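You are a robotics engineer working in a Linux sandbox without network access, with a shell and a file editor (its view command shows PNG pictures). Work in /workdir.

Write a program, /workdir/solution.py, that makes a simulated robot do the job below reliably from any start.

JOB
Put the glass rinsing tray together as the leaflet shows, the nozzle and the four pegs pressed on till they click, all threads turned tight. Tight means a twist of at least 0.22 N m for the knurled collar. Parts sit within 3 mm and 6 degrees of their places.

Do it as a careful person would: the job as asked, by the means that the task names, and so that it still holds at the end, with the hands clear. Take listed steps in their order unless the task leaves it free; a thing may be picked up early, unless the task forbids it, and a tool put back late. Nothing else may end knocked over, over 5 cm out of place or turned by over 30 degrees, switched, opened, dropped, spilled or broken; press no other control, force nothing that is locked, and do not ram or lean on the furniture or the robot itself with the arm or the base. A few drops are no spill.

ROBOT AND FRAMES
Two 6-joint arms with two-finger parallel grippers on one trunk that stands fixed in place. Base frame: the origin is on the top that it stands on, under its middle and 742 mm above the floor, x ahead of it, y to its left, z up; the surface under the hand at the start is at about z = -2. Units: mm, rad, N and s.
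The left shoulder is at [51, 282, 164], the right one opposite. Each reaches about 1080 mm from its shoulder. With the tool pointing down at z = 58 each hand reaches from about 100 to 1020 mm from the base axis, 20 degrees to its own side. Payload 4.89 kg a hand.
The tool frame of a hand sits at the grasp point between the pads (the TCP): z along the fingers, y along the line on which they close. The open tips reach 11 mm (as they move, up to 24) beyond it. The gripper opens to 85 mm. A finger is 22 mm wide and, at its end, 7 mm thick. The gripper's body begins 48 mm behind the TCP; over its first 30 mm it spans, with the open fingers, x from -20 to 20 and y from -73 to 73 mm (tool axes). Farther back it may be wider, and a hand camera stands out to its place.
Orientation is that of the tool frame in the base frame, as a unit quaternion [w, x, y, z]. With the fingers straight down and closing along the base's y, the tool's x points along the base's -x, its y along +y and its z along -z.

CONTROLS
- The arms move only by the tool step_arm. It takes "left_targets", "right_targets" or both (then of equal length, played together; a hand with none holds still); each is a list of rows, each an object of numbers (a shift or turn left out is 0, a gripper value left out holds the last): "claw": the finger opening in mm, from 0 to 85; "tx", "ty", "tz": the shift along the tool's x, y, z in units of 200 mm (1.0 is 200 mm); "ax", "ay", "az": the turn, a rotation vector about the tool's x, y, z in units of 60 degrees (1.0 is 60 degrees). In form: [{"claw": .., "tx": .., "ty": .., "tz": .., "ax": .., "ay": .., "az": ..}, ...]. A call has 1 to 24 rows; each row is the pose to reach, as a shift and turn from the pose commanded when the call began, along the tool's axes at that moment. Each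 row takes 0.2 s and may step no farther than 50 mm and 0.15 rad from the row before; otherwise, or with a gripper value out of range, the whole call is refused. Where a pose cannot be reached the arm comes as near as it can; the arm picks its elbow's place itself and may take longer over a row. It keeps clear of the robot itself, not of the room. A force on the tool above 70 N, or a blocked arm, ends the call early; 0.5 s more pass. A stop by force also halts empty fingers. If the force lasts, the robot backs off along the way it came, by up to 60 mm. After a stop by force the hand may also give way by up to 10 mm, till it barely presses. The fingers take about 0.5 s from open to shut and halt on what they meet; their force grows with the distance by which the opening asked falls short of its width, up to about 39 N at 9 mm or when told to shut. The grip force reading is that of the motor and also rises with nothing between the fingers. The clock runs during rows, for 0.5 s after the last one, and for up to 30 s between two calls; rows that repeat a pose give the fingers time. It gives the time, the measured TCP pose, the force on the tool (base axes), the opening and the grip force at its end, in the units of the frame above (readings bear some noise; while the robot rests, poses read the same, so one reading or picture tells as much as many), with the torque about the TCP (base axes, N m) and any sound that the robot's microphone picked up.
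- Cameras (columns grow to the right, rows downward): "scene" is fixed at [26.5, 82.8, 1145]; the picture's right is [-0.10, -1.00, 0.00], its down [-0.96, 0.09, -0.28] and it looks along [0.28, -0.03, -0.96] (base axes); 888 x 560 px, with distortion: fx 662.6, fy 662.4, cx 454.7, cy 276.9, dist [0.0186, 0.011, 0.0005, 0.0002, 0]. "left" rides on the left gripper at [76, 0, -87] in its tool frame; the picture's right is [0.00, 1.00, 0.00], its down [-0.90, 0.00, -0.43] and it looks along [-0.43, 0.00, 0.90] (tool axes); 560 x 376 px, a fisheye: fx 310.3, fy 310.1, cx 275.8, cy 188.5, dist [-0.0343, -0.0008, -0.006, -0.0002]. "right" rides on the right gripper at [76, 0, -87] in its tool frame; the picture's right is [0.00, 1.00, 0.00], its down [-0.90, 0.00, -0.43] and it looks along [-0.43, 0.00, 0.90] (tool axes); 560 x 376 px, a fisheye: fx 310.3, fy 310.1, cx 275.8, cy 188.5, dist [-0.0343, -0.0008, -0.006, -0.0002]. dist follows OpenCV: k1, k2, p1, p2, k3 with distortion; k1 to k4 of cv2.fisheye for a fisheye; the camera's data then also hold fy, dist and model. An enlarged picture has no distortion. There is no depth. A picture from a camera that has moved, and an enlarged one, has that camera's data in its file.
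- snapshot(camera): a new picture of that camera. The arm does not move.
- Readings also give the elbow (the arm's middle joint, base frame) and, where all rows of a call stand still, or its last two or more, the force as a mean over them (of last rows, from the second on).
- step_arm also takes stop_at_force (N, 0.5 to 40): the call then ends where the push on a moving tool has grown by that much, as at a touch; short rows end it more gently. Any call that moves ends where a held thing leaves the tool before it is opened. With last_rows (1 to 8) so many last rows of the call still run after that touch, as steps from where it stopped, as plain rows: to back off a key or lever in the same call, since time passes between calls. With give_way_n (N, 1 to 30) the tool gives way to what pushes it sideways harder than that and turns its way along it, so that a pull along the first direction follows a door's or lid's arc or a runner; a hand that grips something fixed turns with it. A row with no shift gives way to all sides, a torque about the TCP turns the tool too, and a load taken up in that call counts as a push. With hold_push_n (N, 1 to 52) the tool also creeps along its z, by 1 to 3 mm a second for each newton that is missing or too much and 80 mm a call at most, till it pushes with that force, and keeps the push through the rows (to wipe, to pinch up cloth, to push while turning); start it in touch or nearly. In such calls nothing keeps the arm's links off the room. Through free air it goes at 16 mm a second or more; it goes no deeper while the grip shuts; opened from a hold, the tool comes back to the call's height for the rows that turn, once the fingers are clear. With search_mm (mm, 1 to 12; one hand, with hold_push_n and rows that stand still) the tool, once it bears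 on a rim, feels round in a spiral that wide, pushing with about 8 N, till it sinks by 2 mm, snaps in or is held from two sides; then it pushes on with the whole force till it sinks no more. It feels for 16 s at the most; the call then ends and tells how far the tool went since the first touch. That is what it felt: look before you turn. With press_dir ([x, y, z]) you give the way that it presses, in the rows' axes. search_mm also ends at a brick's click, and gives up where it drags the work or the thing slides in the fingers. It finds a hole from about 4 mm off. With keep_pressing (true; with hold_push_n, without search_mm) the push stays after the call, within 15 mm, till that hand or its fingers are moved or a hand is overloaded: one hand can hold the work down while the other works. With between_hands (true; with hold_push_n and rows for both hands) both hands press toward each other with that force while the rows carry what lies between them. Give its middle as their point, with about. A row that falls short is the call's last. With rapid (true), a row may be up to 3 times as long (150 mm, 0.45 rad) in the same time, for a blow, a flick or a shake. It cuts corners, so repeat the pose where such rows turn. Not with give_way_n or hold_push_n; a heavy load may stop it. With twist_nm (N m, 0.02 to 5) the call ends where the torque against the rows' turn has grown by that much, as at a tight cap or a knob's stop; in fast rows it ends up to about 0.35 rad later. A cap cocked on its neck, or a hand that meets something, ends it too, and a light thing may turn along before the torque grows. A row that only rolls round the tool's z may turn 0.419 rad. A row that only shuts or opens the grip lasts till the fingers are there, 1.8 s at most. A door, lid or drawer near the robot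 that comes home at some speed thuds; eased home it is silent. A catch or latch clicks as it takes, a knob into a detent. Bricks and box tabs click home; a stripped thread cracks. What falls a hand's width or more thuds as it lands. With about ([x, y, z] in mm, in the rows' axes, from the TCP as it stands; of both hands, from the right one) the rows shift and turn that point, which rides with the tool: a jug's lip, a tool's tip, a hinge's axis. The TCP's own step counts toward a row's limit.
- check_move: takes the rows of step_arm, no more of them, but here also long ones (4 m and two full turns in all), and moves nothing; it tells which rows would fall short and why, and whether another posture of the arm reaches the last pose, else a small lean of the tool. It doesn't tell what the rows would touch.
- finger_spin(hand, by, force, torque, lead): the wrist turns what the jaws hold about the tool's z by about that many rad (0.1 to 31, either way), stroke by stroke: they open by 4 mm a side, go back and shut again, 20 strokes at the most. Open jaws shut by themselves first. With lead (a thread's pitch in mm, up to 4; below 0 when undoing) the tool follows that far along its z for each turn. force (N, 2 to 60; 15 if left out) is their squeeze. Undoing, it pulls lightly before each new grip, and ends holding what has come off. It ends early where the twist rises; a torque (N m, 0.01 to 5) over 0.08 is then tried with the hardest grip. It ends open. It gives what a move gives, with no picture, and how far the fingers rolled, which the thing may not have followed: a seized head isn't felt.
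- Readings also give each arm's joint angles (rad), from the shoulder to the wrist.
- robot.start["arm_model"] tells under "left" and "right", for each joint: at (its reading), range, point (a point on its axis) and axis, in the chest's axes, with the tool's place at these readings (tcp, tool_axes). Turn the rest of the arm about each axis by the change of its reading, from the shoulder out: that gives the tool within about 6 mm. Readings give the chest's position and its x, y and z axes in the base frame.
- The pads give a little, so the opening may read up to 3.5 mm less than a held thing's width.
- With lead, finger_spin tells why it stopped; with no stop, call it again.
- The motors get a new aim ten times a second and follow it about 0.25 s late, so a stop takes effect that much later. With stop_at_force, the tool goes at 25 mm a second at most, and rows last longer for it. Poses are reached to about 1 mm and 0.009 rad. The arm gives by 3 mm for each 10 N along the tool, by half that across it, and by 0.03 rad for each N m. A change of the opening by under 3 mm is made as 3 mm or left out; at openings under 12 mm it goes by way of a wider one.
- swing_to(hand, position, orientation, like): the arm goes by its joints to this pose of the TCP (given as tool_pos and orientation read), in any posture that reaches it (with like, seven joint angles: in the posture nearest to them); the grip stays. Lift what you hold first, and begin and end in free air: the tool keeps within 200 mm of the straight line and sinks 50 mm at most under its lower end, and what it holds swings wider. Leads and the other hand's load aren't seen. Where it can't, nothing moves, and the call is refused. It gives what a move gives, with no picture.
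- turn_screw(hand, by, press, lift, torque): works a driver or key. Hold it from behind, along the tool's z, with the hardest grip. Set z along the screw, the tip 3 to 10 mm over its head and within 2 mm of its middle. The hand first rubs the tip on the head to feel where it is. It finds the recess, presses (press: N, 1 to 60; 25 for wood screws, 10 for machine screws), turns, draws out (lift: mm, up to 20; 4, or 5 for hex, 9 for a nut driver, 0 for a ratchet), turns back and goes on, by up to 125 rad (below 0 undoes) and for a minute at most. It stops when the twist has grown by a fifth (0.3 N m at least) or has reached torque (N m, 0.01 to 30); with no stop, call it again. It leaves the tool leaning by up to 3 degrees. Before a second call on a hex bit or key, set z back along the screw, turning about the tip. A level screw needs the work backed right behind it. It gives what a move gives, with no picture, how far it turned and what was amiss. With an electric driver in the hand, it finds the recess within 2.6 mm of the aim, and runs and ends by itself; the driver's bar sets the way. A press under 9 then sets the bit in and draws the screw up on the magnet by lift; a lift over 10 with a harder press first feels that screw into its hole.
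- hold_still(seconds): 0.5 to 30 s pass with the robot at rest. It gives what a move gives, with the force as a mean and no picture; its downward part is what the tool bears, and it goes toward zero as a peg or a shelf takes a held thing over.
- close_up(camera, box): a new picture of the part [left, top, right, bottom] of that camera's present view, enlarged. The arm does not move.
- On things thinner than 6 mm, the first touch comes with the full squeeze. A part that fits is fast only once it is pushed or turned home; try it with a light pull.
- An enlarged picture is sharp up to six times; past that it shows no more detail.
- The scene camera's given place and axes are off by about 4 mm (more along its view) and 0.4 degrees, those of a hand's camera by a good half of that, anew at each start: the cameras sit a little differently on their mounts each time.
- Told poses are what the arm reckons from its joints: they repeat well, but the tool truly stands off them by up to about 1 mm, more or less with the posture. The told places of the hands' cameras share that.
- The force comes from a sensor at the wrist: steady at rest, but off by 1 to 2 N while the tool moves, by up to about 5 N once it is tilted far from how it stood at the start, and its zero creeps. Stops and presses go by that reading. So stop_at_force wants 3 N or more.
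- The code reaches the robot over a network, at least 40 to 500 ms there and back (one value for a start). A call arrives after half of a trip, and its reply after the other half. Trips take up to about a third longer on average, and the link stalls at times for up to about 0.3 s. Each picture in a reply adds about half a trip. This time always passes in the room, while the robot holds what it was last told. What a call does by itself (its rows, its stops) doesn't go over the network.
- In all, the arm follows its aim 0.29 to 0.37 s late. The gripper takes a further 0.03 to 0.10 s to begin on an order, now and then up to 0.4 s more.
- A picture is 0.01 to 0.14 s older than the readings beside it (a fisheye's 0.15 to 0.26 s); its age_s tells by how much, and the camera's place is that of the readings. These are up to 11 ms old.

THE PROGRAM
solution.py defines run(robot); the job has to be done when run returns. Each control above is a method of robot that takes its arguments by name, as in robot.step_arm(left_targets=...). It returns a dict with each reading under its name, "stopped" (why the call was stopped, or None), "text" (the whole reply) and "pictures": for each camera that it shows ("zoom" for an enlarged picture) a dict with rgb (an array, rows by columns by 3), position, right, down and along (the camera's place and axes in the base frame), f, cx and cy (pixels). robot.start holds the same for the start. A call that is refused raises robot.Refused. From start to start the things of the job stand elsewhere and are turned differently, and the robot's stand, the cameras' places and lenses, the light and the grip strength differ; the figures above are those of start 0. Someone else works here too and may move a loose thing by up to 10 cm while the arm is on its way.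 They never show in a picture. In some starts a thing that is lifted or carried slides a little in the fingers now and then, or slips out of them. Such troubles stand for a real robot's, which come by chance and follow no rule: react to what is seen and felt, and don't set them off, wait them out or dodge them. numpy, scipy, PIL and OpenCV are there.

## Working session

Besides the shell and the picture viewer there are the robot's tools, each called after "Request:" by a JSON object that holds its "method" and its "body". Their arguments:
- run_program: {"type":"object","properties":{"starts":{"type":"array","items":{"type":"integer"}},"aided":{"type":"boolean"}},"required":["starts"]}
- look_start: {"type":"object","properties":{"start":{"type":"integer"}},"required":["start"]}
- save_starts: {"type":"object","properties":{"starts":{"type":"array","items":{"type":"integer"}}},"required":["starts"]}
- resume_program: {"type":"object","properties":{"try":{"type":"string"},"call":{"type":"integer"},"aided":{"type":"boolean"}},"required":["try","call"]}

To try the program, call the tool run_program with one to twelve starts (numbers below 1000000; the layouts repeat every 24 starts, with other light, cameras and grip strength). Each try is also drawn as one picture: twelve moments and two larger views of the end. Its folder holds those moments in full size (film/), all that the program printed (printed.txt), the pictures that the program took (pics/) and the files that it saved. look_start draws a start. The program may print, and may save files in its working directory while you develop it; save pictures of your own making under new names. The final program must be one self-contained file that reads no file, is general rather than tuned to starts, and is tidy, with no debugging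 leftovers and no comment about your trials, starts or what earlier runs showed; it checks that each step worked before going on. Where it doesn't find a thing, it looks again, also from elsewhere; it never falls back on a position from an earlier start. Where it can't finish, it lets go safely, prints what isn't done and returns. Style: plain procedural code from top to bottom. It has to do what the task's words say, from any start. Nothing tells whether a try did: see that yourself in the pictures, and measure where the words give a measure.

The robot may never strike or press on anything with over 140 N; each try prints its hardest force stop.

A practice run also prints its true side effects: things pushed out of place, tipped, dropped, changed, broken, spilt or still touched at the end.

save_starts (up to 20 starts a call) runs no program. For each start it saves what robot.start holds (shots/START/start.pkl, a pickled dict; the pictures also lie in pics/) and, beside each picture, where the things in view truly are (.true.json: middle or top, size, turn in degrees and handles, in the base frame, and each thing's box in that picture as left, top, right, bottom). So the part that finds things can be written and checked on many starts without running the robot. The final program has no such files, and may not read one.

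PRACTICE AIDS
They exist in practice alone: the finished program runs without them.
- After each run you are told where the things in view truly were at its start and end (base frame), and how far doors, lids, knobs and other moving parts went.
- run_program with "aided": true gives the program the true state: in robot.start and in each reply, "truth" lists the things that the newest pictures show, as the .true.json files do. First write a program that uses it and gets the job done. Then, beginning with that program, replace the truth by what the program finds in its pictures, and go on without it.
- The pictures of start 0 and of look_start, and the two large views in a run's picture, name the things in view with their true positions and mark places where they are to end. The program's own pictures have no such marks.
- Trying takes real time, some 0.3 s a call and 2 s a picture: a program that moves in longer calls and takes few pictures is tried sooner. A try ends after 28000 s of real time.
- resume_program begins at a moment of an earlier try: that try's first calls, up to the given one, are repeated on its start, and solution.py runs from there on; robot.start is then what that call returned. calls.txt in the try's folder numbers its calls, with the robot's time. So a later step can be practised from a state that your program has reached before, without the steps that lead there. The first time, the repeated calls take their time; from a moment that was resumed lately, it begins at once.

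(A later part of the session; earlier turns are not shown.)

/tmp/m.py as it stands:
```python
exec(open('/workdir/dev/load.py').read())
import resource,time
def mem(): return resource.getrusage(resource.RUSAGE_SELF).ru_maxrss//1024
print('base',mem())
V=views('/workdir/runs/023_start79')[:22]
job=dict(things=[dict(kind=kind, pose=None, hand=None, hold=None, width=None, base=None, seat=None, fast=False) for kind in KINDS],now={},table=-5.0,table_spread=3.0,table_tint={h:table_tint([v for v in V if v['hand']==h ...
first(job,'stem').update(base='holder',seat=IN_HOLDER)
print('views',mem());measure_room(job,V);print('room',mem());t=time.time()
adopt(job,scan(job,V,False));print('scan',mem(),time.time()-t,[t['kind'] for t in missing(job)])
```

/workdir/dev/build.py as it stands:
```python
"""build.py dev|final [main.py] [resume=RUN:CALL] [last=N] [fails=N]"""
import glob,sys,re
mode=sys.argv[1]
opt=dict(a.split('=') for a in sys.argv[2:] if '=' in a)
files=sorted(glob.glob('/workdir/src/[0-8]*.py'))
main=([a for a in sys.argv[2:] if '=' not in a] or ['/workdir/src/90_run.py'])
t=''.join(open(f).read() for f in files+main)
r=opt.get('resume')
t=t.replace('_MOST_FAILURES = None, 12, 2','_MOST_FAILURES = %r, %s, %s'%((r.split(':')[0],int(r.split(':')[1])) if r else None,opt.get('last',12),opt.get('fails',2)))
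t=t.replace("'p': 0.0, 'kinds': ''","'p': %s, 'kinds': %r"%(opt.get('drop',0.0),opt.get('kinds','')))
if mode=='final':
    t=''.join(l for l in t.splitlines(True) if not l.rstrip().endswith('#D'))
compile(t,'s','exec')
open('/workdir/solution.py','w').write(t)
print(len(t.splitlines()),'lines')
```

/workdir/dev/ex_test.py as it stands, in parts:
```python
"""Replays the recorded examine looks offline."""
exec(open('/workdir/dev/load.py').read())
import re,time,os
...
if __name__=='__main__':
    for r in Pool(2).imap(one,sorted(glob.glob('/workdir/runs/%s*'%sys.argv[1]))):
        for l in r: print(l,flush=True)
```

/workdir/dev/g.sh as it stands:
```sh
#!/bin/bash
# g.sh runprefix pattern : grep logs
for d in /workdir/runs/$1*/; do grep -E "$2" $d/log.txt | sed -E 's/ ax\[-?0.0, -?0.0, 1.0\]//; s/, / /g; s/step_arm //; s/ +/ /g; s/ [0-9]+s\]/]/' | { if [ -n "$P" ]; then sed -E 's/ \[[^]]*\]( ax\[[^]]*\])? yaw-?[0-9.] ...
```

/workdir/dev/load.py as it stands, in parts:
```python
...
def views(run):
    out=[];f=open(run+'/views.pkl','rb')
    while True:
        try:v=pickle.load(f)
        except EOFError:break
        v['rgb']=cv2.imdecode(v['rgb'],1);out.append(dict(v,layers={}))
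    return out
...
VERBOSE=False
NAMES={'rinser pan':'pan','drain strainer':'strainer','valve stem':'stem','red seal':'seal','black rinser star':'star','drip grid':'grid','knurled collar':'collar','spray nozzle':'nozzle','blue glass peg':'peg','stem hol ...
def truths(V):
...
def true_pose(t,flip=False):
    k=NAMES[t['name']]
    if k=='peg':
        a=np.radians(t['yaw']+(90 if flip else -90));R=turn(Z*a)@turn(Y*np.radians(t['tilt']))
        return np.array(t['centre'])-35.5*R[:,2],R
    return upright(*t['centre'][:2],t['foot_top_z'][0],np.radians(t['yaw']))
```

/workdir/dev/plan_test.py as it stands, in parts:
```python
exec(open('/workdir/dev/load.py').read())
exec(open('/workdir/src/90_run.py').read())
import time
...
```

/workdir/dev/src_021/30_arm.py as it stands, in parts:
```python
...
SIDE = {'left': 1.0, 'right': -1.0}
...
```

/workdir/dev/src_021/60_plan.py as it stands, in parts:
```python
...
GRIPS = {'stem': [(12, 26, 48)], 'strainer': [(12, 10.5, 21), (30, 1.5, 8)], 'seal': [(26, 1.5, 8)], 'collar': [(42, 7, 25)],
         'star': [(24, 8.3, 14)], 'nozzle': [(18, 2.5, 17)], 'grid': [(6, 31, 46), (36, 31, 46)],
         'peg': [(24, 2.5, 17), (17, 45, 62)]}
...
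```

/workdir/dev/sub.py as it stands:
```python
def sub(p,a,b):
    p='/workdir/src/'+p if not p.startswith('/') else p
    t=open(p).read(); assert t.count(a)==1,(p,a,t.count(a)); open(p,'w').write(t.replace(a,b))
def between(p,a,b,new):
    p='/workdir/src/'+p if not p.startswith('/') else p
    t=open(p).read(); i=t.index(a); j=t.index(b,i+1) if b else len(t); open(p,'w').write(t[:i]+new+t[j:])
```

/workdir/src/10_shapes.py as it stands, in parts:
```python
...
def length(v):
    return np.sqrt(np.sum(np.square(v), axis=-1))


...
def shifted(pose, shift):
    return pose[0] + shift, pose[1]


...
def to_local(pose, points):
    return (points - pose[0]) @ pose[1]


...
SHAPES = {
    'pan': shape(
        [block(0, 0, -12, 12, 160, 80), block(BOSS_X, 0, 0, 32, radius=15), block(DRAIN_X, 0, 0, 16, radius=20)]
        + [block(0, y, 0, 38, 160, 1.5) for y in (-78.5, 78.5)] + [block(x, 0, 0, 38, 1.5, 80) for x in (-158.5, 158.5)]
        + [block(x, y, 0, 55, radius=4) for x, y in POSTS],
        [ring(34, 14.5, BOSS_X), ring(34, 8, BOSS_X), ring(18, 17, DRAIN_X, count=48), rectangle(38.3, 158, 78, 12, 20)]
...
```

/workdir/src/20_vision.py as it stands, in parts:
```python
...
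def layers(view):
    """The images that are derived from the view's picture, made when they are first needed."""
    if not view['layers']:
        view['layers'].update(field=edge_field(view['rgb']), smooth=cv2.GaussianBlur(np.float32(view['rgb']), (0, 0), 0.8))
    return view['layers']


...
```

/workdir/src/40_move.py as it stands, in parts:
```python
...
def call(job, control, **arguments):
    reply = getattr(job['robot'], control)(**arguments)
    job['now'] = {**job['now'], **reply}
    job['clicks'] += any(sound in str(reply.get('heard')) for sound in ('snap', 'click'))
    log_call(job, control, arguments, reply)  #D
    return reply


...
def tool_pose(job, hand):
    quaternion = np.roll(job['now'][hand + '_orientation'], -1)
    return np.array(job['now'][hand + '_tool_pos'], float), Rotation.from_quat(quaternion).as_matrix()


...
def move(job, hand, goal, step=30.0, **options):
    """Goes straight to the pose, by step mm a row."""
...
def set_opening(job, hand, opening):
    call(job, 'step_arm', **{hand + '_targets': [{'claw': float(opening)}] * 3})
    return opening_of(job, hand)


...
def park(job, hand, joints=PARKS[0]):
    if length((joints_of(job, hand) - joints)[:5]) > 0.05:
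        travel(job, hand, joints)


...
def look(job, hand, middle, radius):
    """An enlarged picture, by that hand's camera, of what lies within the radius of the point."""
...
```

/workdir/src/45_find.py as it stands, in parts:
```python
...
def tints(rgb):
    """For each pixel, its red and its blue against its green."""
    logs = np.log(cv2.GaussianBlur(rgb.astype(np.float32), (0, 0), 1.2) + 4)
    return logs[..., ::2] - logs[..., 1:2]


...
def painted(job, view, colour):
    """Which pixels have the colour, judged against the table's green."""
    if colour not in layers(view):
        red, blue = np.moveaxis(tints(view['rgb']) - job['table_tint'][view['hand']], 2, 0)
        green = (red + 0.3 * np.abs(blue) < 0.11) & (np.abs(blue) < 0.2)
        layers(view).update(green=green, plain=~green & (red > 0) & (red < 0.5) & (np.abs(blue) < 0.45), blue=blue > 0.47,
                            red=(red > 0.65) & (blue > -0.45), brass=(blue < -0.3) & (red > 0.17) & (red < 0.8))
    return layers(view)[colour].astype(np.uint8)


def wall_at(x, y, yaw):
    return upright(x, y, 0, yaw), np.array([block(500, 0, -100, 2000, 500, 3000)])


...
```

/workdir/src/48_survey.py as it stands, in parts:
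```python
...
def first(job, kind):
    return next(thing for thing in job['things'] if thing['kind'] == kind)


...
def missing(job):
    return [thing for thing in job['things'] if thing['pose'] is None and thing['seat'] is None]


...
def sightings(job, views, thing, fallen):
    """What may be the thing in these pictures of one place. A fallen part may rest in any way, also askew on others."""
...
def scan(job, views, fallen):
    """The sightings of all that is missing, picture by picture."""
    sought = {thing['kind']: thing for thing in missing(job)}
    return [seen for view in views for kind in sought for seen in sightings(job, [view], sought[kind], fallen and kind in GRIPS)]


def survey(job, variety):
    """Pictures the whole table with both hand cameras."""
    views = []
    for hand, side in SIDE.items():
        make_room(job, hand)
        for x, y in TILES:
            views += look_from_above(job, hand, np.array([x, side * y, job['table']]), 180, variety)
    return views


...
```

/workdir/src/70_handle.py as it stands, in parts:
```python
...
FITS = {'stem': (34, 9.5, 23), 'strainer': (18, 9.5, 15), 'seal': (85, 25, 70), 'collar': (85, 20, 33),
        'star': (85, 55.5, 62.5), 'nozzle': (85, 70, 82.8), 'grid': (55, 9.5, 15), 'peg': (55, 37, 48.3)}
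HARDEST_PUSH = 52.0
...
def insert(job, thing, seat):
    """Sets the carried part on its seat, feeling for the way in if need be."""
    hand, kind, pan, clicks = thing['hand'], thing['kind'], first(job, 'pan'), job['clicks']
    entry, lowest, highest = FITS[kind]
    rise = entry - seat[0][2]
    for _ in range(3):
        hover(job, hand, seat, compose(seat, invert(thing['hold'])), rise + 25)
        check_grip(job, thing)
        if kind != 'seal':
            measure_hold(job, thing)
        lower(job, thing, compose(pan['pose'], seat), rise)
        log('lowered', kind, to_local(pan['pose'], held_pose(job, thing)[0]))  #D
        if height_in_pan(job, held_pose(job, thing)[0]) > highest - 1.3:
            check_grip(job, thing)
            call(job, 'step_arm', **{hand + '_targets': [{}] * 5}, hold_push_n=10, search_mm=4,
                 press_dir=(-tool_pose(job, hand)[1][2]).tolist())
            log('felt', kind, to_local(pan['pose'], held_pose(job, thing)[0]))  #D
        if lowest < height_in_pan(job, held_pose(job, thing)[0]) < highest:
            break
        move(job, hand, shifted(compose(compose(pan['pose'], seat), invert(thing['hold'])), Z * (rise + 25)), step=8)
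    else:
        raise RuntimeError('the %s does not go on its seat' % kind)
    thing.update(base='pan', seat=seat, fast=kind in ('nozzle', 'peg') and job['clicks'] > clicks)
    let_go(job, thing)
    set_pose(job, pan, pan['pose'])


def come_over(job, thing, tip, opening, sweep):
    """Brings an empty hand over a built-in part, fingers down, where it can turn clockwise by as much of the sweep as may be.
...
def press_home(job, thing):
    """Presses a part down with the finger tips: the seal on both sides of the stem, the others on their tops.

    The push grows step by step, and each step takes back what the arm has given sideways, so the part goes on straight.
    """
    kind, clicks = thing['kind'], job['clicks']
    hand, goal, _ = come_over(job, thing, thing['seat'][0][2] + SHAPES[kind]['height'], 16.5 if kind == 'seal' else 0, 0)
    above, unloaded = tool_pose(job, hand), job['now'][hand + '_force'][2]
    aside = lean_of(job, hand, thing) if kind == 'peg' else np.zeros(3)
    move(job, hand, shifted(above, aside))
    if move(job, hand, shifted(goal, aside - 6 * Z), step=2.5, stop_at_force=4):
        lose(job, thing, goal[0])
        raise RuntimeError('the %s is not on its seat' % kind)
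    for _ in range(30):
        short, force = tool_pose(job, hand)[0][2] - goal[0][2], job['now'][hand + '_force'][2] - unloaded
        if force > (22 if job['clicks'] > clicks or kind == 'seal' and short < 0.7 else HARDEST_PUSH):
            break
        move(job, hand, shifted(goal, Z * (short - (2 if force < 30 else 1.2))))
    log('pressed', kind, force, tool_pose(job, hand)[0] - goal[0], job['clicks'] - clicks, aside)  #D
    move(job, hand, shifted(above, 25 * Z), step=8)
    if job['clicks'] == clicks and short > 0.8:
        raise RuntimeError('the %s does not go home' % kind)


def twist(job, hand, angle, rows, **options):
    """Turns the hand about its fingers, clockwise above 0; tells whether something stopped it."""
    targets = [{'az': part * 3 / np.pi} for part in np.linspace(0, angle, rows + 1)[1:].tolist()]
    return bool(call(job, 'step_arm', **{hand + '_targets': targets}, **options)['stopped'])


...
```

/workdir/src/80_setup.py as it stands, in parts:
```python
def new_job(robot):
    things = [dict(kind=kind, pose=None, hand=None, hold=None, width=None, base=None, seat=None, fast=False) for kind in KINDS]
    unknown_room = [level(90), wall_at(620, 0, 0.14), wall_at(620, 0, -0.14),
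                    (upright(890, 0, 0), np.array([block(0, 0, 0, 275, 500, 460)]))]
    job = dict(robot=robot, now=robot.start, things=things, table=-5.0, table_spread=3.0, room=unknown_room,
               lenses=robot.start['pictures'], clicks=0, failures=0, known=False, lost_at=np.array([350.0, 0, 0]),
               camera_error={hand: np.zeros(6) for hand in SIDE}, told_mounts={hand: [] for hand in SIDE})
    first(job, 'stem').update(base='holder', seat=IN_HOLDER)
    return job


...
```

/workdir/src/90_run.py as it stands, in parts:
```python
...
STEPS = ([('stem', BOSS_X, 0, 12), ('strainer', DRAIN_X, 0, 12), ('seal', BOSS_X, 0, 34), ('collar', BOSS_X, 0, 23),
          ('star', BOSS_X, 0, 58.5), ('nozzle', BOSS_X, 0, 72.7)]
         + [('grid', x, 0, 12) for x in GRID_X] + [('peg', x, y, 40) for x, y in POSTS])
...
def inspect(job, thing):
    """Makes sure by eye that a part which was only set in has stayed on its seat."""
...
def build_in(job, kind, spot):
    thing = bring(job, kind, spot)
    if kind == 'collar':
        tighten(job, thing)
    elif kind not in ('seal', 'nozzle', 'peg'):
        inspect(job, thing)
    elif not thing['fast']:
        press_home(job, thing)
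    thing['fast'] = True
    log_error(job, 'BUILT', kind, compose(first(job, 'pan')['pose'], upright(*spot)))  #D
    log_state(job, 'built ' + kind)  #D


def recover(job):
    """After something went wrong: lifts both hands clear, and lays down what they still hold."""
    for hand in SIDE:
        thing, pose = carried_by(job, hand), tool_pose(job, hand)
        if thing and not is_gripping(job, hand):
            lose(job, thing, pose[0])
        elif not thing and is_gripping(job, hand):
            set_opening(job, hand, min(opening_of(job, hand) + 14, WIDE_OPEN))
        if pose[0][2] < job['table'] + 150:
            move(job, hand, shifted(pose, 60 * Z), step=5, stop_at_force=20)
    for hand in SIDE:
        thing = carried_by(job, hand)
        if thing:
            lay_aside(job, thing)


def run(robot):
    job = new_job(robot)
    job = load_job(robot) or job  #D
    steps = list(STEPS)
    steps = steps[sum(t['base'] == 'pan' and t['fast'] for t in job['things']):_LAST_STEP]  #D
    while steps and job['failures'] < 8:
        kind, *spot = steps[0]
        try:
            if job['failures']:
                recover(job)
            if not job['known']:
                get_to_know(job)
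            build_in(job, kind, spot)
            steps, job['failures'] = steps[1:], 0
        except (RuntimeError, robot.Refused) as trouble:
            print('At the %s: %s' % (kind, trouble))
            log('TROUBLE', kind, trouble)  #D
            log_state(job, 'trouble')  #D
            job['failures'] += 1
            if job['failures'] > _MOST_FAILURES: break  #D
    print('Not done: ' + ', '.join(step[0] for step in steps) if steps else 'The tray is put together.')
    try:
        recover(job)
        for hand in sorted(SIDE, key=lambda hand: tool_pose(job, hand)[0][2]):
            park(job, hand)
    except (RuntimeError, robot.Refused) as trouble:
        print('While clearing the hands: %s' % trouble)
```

```bash
cd /workdir && cat > /tmp/e7.py <<'EOF'
exec(open('/workdir/dev/sub.py').read())
sub('20_vision.py',"    if not view['layers']:","    if 'field' not in view['layers']:")
between('45_find.py',"    if colour not in layers","def wall_at","""    if colour not in view['layers']:
        red, blue = np.moveaxis(tints(view['rgb']) - job['table_tint'][view['hand']], 2, 0)
        green = (red + 0.3 * np.abs(blue) < 0.11) & (np.abs(blue) < 0.2)
        view['layers'].update(green=green, plain=~green & (red > 0) & (red < 0.5) & (np.abs(blue) < 0.45), blue=blue > 0.47,
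                              red=(red > 0.65) & (blue > -0.45), brass=(blue < -0.3) & (red > 0.17) & (red < 0.8))
    return view['layers'][colour].astype(np.uint8)


""")
between('48_survey.py',"    sought = {","def survey(","""    sought, found = {thing['kind']: thing for thing in missing(job)}, []
    for view in views:
        for kind, thing in sought.items():
            found += sightings(job, [view], thing, fallen and kind in GRIPS)
        view['layers'].clear()
    return found


""")
EOF
python3 /tmp/e7.py; OMP_NUM_THREADS=1 python3 /tmp/m.py; W=200 dev/lg.sh 023_start82 575 595 a;  W=200 dev/lg.sh 023_start81 408 420 a
```

```text
base 93
views 125
room 164
scan 198 8.773191690444946 []
[575 v105] . right 1 [463.8 -103.0 48.2] F [0.3 3.0 1.7] w 42.0 0.0
[576 v105] . right 9 g8 [475.4 -69.8 20.8] F [1.3 1.7 1.4] w 42.0 0.0
[577 v105] . right 3 [475.4 -69.9 20.8] F [1.2 2.0 1.6] w 24.0 39.8
[578 v105] . right 5 [475.2 -69.6 70.9] F [-0.1 2.4 0.3] w 24.0 39.5
[579 v105] . right 20 [485.7 3.0 96.2] F [1.2 2.5 1.5] w 23.5 39.7
[580 v105] . right 20 [438.6 58.1 132.2] F [0.1 2.7 1.3] w 23.5 39.6
[581 v105] . right 20 [345.5 47.2 98.4] F [0.0 2.9 0.9] w 23.5 39.2
[582 v105] . right 20 [255.5 13.0 93.4] F [-0.8 2.4 1.6] w 23.5 39.7
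[583 v105] . right 12 [206.3 -16.7 102.2] F [-0.6 1.8 0.4] w 23.5 40.2
[585 v106] confirm pan [232.78 7.66 -5.73] yaw-36.6 0.89 moved [-0.06 0.08 -0.37] ERR [-0.2 -0.3 -0.2] tilt 0 yaw -36.0
[587 v107] held peg [192.82 -22.6 73.81] ax[-0.003 0.005 1.0] yaw-156.4 0.84 ERR [1.7 0.6 0.3] tilt 1 yaw -73.0
[588 v107] . right 1 [205.3 -15.9 90.0] F [-0.6 2.0 0.9] w 23.5 39.6
[589 v107] . right 17 g5 [205.7 -16.2 70.8] F [-0.9 2.1 -2.4] w 23.5 39.8
[589 v107] ! stopped in row 12 right hand: touch
[589 v107] lowered peg [-15.09 -47.83 48.2]
[590 v107] . right 5 {'hold_push_n': 10 'search_mm': 4 'press_dir': [0.670985736265979 0.0077211038837612656 0.7414300548820626]} [208.4 -13.5 63.9] F [-1.9 1.2 1.8] w 23.3 39.4
[590 v107] ! stopped in row 5 right hand: it sank and bears again or is held from two sides | the right tool went since the first touch: [2.5 2.5 -5.3] ; heard: snap
[590 v107] felt peg [-13.82 -45.72 41.91]
[591 v107] . right 3 [208.4 -13.5 63.8] F [-1.3 1.0 1.9] w 36.0 0.0
[592 v107] . right 7 [208.5 -13.4 163.8] F [-1.4 1.6 0.6] w 36.0 0.1
[592 v107] BUILT peg [192.1 -21.9 34.27] yaw-36.6 ERR [-1.9 -1.9 -2.2] tilt 4 yaw -78.0
[592 v107] plan peg 4.79 right [-0.6 -0.25 0.9 0.65 1.57 0.0] [-15.99 0.0 26.51] ax[0.766 -0.0 -0.643] yaw180.0 24 42.0
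[593 v107] . right 3 [208.5 -13.3 163.5] F [-1.1 1.5 0.5] w 85.2 0.1
[594 v107] . right 8 [243.8 17.2 265.5] F [-0.7 0.9 -0.3] w 85.2 0.1
[408 v78] . right 20 [173.9 42.1 137.8] F [-0.3 0.4 0.2] w 17.7 47.2
[409 v78] . right 4 [158.5 1.9 135.6] F [-0.8 0.2 -1.0] w 17.7 46.5
[411 v79] confirm pan [251.98 21.79 -1.22] yaw-168.1 0.84 moved [0.12 0.04 -0.23] ERR [-1.0 -0.2 0.3] tilt 0 yaw -168.0
[413 v80] held nozzle [158.38 1.71 108.9] ax[-0.002 0.005 1.0] yaw26.9 0.73 ERR [-0.6 -0.2 0.4] tilt 0 yaw -53.0
[414 v80] . right 1 [157.5 2.4 122.2] F [-0.6 0.1 -0.8] w 17.7 47.5
[415 v80] . right 16 g5 [158.5 1.9 107.0] F [-0.9 0.7 -0.4] w 17.7 46.8
[415 v80] ! stopped in row 10 right hand: touch
[415 v80] lowered nozzle [96.06 0.25 81.63]
[416 v80] . right 5 {'hold_push_n': 10 'search_mm': 4 'press_dir': [-0.007659166108539841 -0.011011925587532615 0.9999100332876836]} [156.6 4.5 106.2] F [2.3 0.4 -0.5] w 17.7 47.0
[416 v80] ! stopped in row 5 right hand: it sank and bears again or is held from two sides | the right tool went since the first touch: [-1.7 2.5 -0.3]
[416 v80] felt nozzle [97.23 -2.35 80.83]
[417 v80] . right 3 [156.2 4.3 106.0] F [0.2 0.5 -0.6] w 30.3 0.1
[418 v80] . right 7 [155.9 4.0 206.5] F [0.0 0.4 -0.1] w 30.3 0.1
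[419 v80] . left 5 [327.2 440.0 645.7] F [-0.1 0.3 0.1] w 56.1 0.1
[420 v80] . right 3 [156.0 4.1 206.3] F [0.3 0.3 -0.3] w 0.0 33.5
```

```bash
cd /workdir && cat > dev/final.py <<'EOF'
"""final.py RUNPREFIX: last true offsets of the parts from their seats (aided runs)"""
exec(open('/workdir/dev/load.py').read())
exec(open('/workdir/src/90_run.py').read())
for run in sorted(glob.glob('/workdir/runs/%s*'%sys.argv[1])):
    f=open(run+'/views.pkl','rb');T=[]
    while True:
        try:T.append(pickle.load(f)['truth'])
        except Exception:break
    if len(T)<60: continue
    T=T[-1];pan=[t for t in T if t['name']=='rinser pan']
    if not pan: continue
    P=true_pose(pan[0]);o=[]
    for k,*spot in STEPS:
        for t in T:
            if NAMES.get(t['name'])==k:
                d=to_local(P,np.array(t['centre'],float))-spot-Z*SHAPES[k]['height']/2
                if length(d)<15: o.append('%s %.1f/%.1f/%d'%(k[:3],length(d[:2]),d[2],t['tilt']))
    print(run.split('/')[-1].replace('start',''),' '.join(o))
EOF
python3 dev/final.py 02; grep -c 'felt peg' runs/02*/log.txt | tr '\n' ' ' | sed 's/runs.//g; s/.log.txt//g'; echo; grep -A4 'first touch.*snap' runs/0[12]*/log.txt | grep -E 'felt|BUILT' | cut -c6-200 | sed -E 's/ax\[[^]]*\]//'
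```

```text
020_48 ste 0.6/-0.5/1 str 0.5/-0.5/0 sea 0.6/-0.2/0 col 0.6/0.5/0 sta 0.6/-0.5/1 noz 0.6/0.8/1 gri 0.4/0.0/0 gri 0.5/0.0/0 peg 1.4/-0.5/0 peg 0.9/-0.5/0
020_49 ste 1.5/-0.5/1 str 0.5/-0.5/0 sea 0.3/-0.2/0 col 0.9/0.5/0 sta 1.5/0.5/1 noz 1.5/0.8/0 gri 1.0/0.0/0 gri 0.5/0.0/0 peg 1.8/-0.5/0 peg 0.3/-0.5/1 peg 1.0/-0.5/0 peg 0.3/10.5/1
020_50 ste 0.7/0.5/1 str 0.3/0.5/0 col 0.7/0.5/0 sta 0.7/0.5/2 noz 0.9/0.8/1 gri 0.7/-0.0/0 gri 0.7/-0.0/0 peg 0.5/0.5/1 peg 1.0/1.5/1 peg 0.3/0.5/1 peg 2.7/10.5/4
020_51 ste 1.3/-0.5/0 str 0.2/-0.5/0 sea 0.4/-0.2/0 col 0.8/0.5/0 sta 1.3/0.5/2 noz 1.3/0.8/1 gri 0.3/-0.0/0 gri 0.2/-0.0/0 peg 0.5/-0.5/0 peg 0.7/0.5/0 peg 0.3/-0.5/0
020_53 ste 0.5/-0.5/0 str 1.2/-0.5/0 sea 0.9/-0.1/0 col 0.9/0.5/0 sta 0.9/0.5/2 noz 0.5/0.8/0 gri 1.9/0.0/0 gri 0.4/0.0/0 peg 1.6/-0.5/0 peg 1.0/-0.5/0 peg 1.2/-0.5/0 peg 0.7/9.5/2
020_54 ste 1.1/0.5/0 str 0.6/0.5/0 sea 1.1/0.8/0 col 0.5/0.5/0 sta 1.1/0.5/1 noz 1.1/0.8/0 gri 0.9/-0.0/0 gri 0.4/-0.0/0 peg 0.7/0.5/0 peg 1.1/0.5/0 peg 0.2/0.5/1 peg 0.7/7.5/1
020_60 ste 1.8/0.5/1 str 0.2/0.5/0 sea 1.1/0.9/0 col 1.1/0.5/0 sta 1.8/0.5/1 noz 1.8/0.8/1 gri 0.8/0.0/0 gri 0.2/0.0/0 peg 0.7/0.5/0 peg 0.3/0.5/0 peg 0.6/0.5/0 peg 0.5/6.5/2
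020_61 ste 0.3/-0.5/0 str 0.7/-0.5/0 sea 0.3/-0.2/0 col 0.7/0.5/0
020_63 ste 1.0/-0.5/0 str 1.0/-0.5/0 sea 0.0/-0.2/0 col 0.0/0.5/0 sta 1.0/0.5/1 noz 1.0/0.8/0 gri 1.0/0.0/0 gri 1.0/0.0/0 peg 0.0/-0.5/0 peg 0.0/-0.5/0 peg 0.0/0.5/1 peg 2.2/8.5/2
020_68 
020_69 ste 0.7/-0.5/1 str 1.0/-0.5/0 sea 0.7/-0.2/0 col 0.4/0.5/0 sta 0.7/0.5/2
020_71 ste 1.1/0.5/0 str 0.3/0.5/0 sea 0.3/0.8/0 col 0.3/1.5/0 sta 1.1/0.5/1 noz 1.1/1.8/1 gri 0.1/0.0/0 gri 0.3/0.0/0 peg 0.2/1.5/1 peg 1.1/1.5/2 peg 0.3/0.5/1 peg 3.0/9.5/5
021_48 ste 0.6/-0.5/0 str 1.0/-0.5/0 sea 1.4/-0.2/0
021_51 ste 0.7/-0.5/0 str 1.0/-0.5/0 sea 0.7/-0.2/0
021_53 ste 1.5/-0.5/0 str 0.6/-0.5/0 sea 1.5/-0.1/0 col 1.5/0.5/0 sta 1.5/0.5/1 noz 1.5/0.8/1 gri 0.8/0.0/0 gri 1.0/0.0/0 peg 0.6/-0.5/0 peg 1.4/-0.5/0 peg 0.4/-0.5/0 peg 1.1/6.5/1
021_54 ste 1.1/0.5/0 str 1.0/0.5/0
021_61 ste 1.0/-0.5/2 str 0.3/-0.5/0 sea 0.3/-0.2/0 col 0.7/0.5/0 sta 1.2/0.5/2 noz 2.0/0.8/5
021_71 ste 1.2/0.5/0 str 0.7/0.5/0 sea 0.3/0.8/0 col 0.3/1.5/0 sta 1.2/0.5/2 noz 1.2/0.8/1 gri 0.1/0.0/0 gri 0.3/0.0/0 peg 0.2/0.5/0 peg 0.2/0.5/0 peg 1.4/0.5/1 peg 3.8/6.5/5
022_48 ste 0.8/-0.5/0 str 0.7/-0.5/0 sea 0.8/-0.2/0 col 0.8/0.5/0 sta 0.8/-0.5/1 noz 0.8/0.8/1 gri 1.2/0.0/0 gri 1.2/0.0/0 peg 0.7/-0.5/0 peg 0.5/-0.5/0 peg 0.4/-0.5/1 peg 1.7/5.5/3
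022_51 ste 1.3/-0.5/0 str 1.2/-0.5/0 sea 0.4/-0.2/0 col 0.4/0.5/0 sta 1.3/0.5/1 noz 1.3/0.8/1 gri 0.8/-0.0/0 gri 1.6/-0.0/0 peg 0.5/0.5/1 peg 0.4/-0.5/0 peg 0.9/0.5/1 peg 0.5/6.5/1
022_73 ste 0.3/0.5/0 str 1.0/0.5/0 sea 0.9/0.8/0 col 0.3/1.5/0 sta 0.3/0.5/2 noz 0.3/0.8/0 gri 0.7/0.0/0 gri 0.5/0.0/0 peg 0.6/0.5/0 peg 0.3/0.5/0 peg 0.5/0.5/0 peg 1.2/5.5/2
022_74 ste 0.7/-0.5/1 str 0.7/-0.5/0 col 0.5/0.5/0 sta 0.7/0.5/2 noz 0.7/0.8/1 gri 0.7/-0.0/0 gri 1.0/-0.0/0 peg 0.9/-0.5/0 peg 1.4/0.5/1 peg 0.9/-0.5/0 peg 1.0/3.5/3
022_77 ste 0.7/-0.5/0 str 1.0/-0.5/0 sea 0.7/-0.2/0 col 0.3/0.5/0 sta 0.3/0.5/2 noz 0.7/0.8/0 gri 0.3/0.0/0 gri 1.0/0.0/0 peg 0.5/0.5/0 peg 0.3/-0.5/0 peg 1.0/0.5/1 peg 4.3/5.5/6
023_81 ste 1.5/-0.5/2 str 0.7/-0.5/0 col 1.1/0.5/0 sta 2.3/0.5/2 noz 2.3/0.8/1 gri 1.5/0.0/0 gri 0.7/0.0/0 peg 0.5/-0.5/0 peg 0.8/-0.5/0 peg 0.7/-0.5/0 peg 1.8/3.5/2
023_82 ste 0.9/-0.5/0 str 1.4/-0.5/0 sea 1.7/-0.2/0 col 0.9/0.5/0 sta 1.7/0.5/2 noz 0.9/0.8/1 gri 0.6/-0.0/0 gri 0.8/-0.0/0 peg 0.7/-0.5/0 peg 0.4/0.5/0 peg 1.1/1.5/2 peg 1.3/4.5/3
023_83 ste 1.2/-0.5/1 str 0.7/-0.5/0 sea 1.2/-0.2/0 col 0.7/0.5/0 sta 0.7/0.5/1 noz 1.9/0.8/1 gri 1.5/0.0/0 gri 0.7/0.0/0 peg 0.2/-0.5/0 peg 0.9/-0.5/1 peg 0.7/-0.5/0
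023_87 ste 1.2/0.5/0 str 0.7/0.5/0 sea 1.1/0.8/0 col 0.7/0.5/0 sta 1.2/0.5/1 noz 1.2/0.8/0 gri 0.9/0.0/0 gri 0.3/0.0/0 peg 1.2/0.5/0 peg 0.9/0.5/0 peg 1.1/0.5/1 peg 0.8/5.5/1
023_88 ste 0.2/0.5/0 str 0.4/0.5/0 sea 1.0/0.8/0 col 0.2/0.5/0 sta 0.2/0.5/1 noz 0.2/0.8/0 gri 0.3/0.0/0 gri 0.4/0.0/0 peg 1.3/0.5/0 peg 1.5/0.5/1 peg 1.0/0.5/1 peg 0.3/5.5/1
023_89 ste 0.4/0.5/0 str 0.9/0.5/0 sea 1.3/0.8/0 col 0.7/1.5/0 sta 0.4/0.5/1 noz 0.4/0.8/0 gri 0.4/0.0/0 gri 0.3/0.0/0 peg 0.3/0.5/0 peg 0.5/0.5/0 peg 0.4/0.5/0 peg 0.3/4.5/1
020_start48:0 020_start49:0 020_start50:2 020_start51:0 020_start53:1 020_start54:0 020_start60:0 020_start61:0 020_start63:0 020_start68:0 020_start69:0 020_start71:0 021_start48:0 021_start51:0 021_start53:2 021_start54:0 021_start61:0 021_start71:3 022_start48:3 022_start51:3 022_start54:0 022_start73:4 022_start74:4 022_start77:4 023_start78:0 023_start79:0 023_start80:0 023_start81:4 023_start82:4 023_start83:4 023_start84:0 023_start85:0 023_start86:0 023_start87:4 023_start88:4 023_start89:4 
016_start5/log.txt-[475 v104 739s] felt peg [-109.85, -47.23, 40.07]
018_start6/log.txt-[497 v101 842s] felt peg [-107.73, -46.69, 41.17]
020_start50/log.txt-[551 v107 1049s] felt peg [-108.97, 46.58, 40.55]
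020_start50/log.txt-[553 v107 1054s] BUILT peg [286.06, 100.57, 34.18]  yaw-85.0 ERR [-0.9, 0.6, -1.3] tilt 3 yaw -131.0
023_start82/log.txt-[590 v107 1366s] felt peg [-13.82, -45.72, 41.91]
023_start82/log.txt-[592 v107 1369s] BUILT peg [192.1, -21.9, 34.27]  yaw-36.6 ERR [-1.9, -1.9, -2.2] tilt 4 yaw -78.0
023_start83/log.txt-[666 v121 1407s] felt peg [-14.74, 47.73, 40.35]
023_start83/log.txt-[668 v121 1410s] BUILT peg [270.54, -28.8, 38.83]  yaw-1.0 ERR [1.5, 0.2, -0.7] tilt 2 yaw -3.0
```

```bash
cd /workdir && W=200 dev/g.sh 021_start61 'nozzle' | tail -8; python3 - <<'EOF'
import pickle
for run in ('021_start61','023_start81'):
    f=open('/workdir/runs/%s/views.pkl'%run,'rb');i=0;last=None
    while True:
        try:v=pickle.load(f)
        except Exception:break
        i+=1
        s=[(t['name'][-6:],t['centre'],t['tilt']) for t in v['truth'] if t['name'] in('spray nozzle','valve stem','rinser pan')]
        if s!=last and (i>150 if '61' in run else 42<i<90): print(run,i,v['n'],s)
        last=s
EOF
```

```text
61 [673 v153] plan nozzle 3.43 left [-0.6 -0.25 0.9 0.65 1.57 0.0] [0.0 0.0 26.89] ax[0.0 0.0 -1.0] yaw-45.0 18 36.0
61 [680 v155] confirm nozzle [524.64 279.24 -3.04] yaw-170.9 0.88 moved [0.07 -0.04 0.0] ERR [-0.4 0.2 0.5] tilt 0 yaw -22.0
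61 [684 v156] confirm nozzle [524.67 279.33 -3.04] yaw-170.9 0.89 moved [0.03 0.09 0.0] ERR [-0.3 0.3 0.5] tilt 0 yaw -22.0
61 [693 v158] held nozzle [255.44 187.95 105.96] ax[-0.004 -0.007 1.0] yaw-164.3 0.73 ERR [0.4 -0.1 0.5] tilt 0 yaw -15.0
61 [695 v158] lowered nozzle [96.71 -0.19 80.5]
61 [713 v159] pressed nozzle 27.4 [0.16 -0.64 -1.49] 1 [0.0 0.0 0.0]
61 [714 v159] BUILT nozzle [255.14 189.14 71.06] yaw0.8 ERR [0.1 0.1 0.6] tilt 1 yaw -15.0
61 [714 v159] ===== built nozzle
021_start61 157 691 [('er pan', [159.0, 187.0, 24.0], 0), ('e stem', [255.0, 188.0, 45.0], 0), ('nozzle', [255.0, 188.0, 116.0], 0)]
021_start61 159 701 [('er pan', [159.0, 187.0, 24.0], 0), ('e stem', [255.0, 189.0, 45.0], 1), ('nozzle', [256.0, 189.0, 89.0], 0)]
021_start61 160 718 [('er pan', [159.0, 187.0, 24.0], 0), ('e stem', [255.0, 189.0, 45.0], 1), ('nozzle', [255.0, 189.0, 81.0], 1)]
021_start61 163 736 [('er pan', [159.0, 187.0, 24.0], 0), ('e stem', [254.0, 189.0, 45.0], 2), ('nozzle', [253.0, 189.0, 81.0], 5)]
023_start81 62 332 [('er pan', [253.0, 22.0, 26.0], 0), ('e stem', [158.0, 2.0, 47.0], 0), ('nozzle', [238.0, 266.0, 9.0], 0)]
023_start81 74 389 [('er pan', [253.0, 22.0, 26.0], 0), ('e stem', [158.0, 2.0, 47.0], 1), ('nozzle', [238.0, 266.0, 9.0], 0)]
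023_start81 79 411 [('er pan', [253.0, 22.0, 26.0], 0), ('e stem', [158.0, 2.0, 47.0], 0), ('nozzle', [159.0, 2.0, 119.0], 0)]
023_start81 81 423 [('er pan', [253.0, 22.0, 26.0], 0), ('e stem', [158.0, 3.0, 47.0], 3), ('nozzle', [157.0, 5.0, 90.0], 2)]
023_start81 82 442 [('er pan', [253.0, 22.0, 26.0], 0), ('e stem', [158.0, 3.0, 47.0], 3), ('nozzle', [157.0, 4.0, 82.0], 2)]
023_start81 87 468 [('er pan', [253.0, 22.0, 26.0], 0), ('e stem', [158.0, 3.0, 47.0], 2), ('nozzle', [157.0, 4.0, 83.0], 1)]
```

```bash
cd /workdir && cat > /tmp/e8.py <<'EOF'
exec(open('/workdir/dev/sub.py').read())
sub('40_move.py',"job['clicks'] += any(","job['clicked'] |= any(")
sub('80_setup.py',"clicks=0","clicked=False")
sub('70_handle.py',"hand, kind, pan, clicks = thing['hand'], thing['kind'], first(job, 'pan'), job['clicks']","hand, kind, pan = thing['hand'], thing['kind'], first(job, 'pan')")
sub('70_handle.py',"seat=seat, fast=kind in ('nozzle', 'peg') and job['clicks'] > clicks)","seat=seat)")
sub('70_handle.py',"kind, clicks = thing['kind'], job['clicks']","kind = thing['kind']")
sub('70_handle.py',"22 if job['clicks'] > clicks or","22 if job['clicked'] or")
sub('70_handle.py',"job['clicks'] - clicks, aside","job['clicked'], aside")
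sub('70_handle.py',"if job['clicks'] == clicks and short > 0.8:","if short > (2.5 if job['clicked'] else 0.8):")
sub('70_handle.py',"(85, 70, 82.8)","(85, 70, 83.9)")
open('/workdir/src/70_handle.py','a').write('''

def straighten(job):
    """The stem has play in its socket: stands it upright by closing the fingers on the nozzle from two sides."""
    width = GRIPS['nozzle'][0][0]
    hand, goal, sweep = come_over(job, first(job, 'nozzle'), 77, width + 12, 1.6)
    if move(job, hand, goal, step=5, stop_at_force=8):
        for angle in (0, sweep):
            twist(job, hand, angle, 5)
            set_opening(job, hand, width - 2)
            set_opening(job, hand, width + 12)
    move(job, hand, shifted(tool_pose(job, hand), 75 * Z), step=15)
    look(job, hand, goal[0], 200)  #D
''')
sub('90_run.py',"""    elif kind not in ('seal', 'nozzle', 'peg'):
        inspect(job, thing)
    elif not thing['fast']:
        press_home(job, thing)
    thing['fast'] = True
""","""    elif kind in ('seal', 'nozzle', 'peg'):
        press_home(job, thing)
    else:
        inspect(job, thing)
    thing['fast'], job['clicked'] = True, False
""")
between('90_run.py',"    try:\n        recover(job)\n        for hand in sorted",None,"""    for finish in (clear_hands,) if steps else (straighten, clear_hands):
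        try:
            finish(job)
        except (RuntimeError, robot.Refused) as trouble:
            print('While finishing: %s' % trouble)
""")
sub('90_run.py',"def run(robot):","""def clear_hands(job):
    recover(job)
    for hand in sorted(SIDE, key=lambda hand: tool_pose(job, hand)[0][2]):
        park(job, hand)


def run(robot):""")
EOF
python3 /tmp/e8.py; grep -n clicks src/*.py; cat runs/01[6-9]*/log.txt runs/02*/log.txt | grep 'pressed seal' | sed -E 's/.*pressed seal ([0-9.]+) \[.*, .*, ([-0-9.]+)\] 0.*/\1:\2/' | tr '\n' ' '; python3 dev/build.py dev fails=5
```

```text
[215 v58 293s] pressed seal 18 [0.76, 0.39, -0.86] [229 v61 289s] pressed seal 18 [1.03, -1.1, 3.59] [230 v61 297s] pressed seal 30 [0.93, -0.9, -0.31] [224 v60 299s] pressed seal 18 [0.38, 0.54, 10.06] [225 v60 307s] pressed seal 30 [0.48, 0.54, -0.14] 21.0:-0.07 21.4:-0.09 23.8:0.17 22.6:0.61 22.1:0.08 21.0:0.1 23.0:0.44 23.1:-0.32 25.4:0.69 24.6:-0.43 27.2:-0.03 23.9:-0.27 23.6:0.16 24.6:-0.23 22.6:-0.21 25.9:0.02 22.7:0.14 25.8:-0.22 23.6:-0.31 24.6:-0.63 27.4:0.33 26.3:0.51 25.4:-0.51 24.7:-0.06 23.3:-0.06 25.2:0.3 24.5:0.3 25.8:-0.62 24.8:-0.12 24.4:0.36 26.8:-0.14 25.5:-0.09 22.2:0.13 31.9:-0.68 24.6:-0.43 25.2:0.46 24.3:0.34 1741 lines
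```

```bash
cd /workdir && cat > /tmp/e9.py <<'EOF'
exec(open('/workdir/dev/sub.py').read())
sub('70_handle.py',"""        if force > (22 if job['clicked'] or kind == 'seal' and short < 0.7 else HARDEST_PUSH):
""","""        home = job['clicked'] or kind == 'seal' and short < 1.5
        if force > (22 if home else HARDEST_PUSH):
""")
sub('70_handle.py',"2.5 if job['clicked'] else 0.8","2.5 if home else 0.8")
EOF
python3 /tmp/e9.py; python3 dev/build.py dev fails=5; rm -rf runs/00[1-7]*/pics runs/01*/pics runs/02*/pics; du -sh runs
```

```text
1742 lines
3.4G	runs
```

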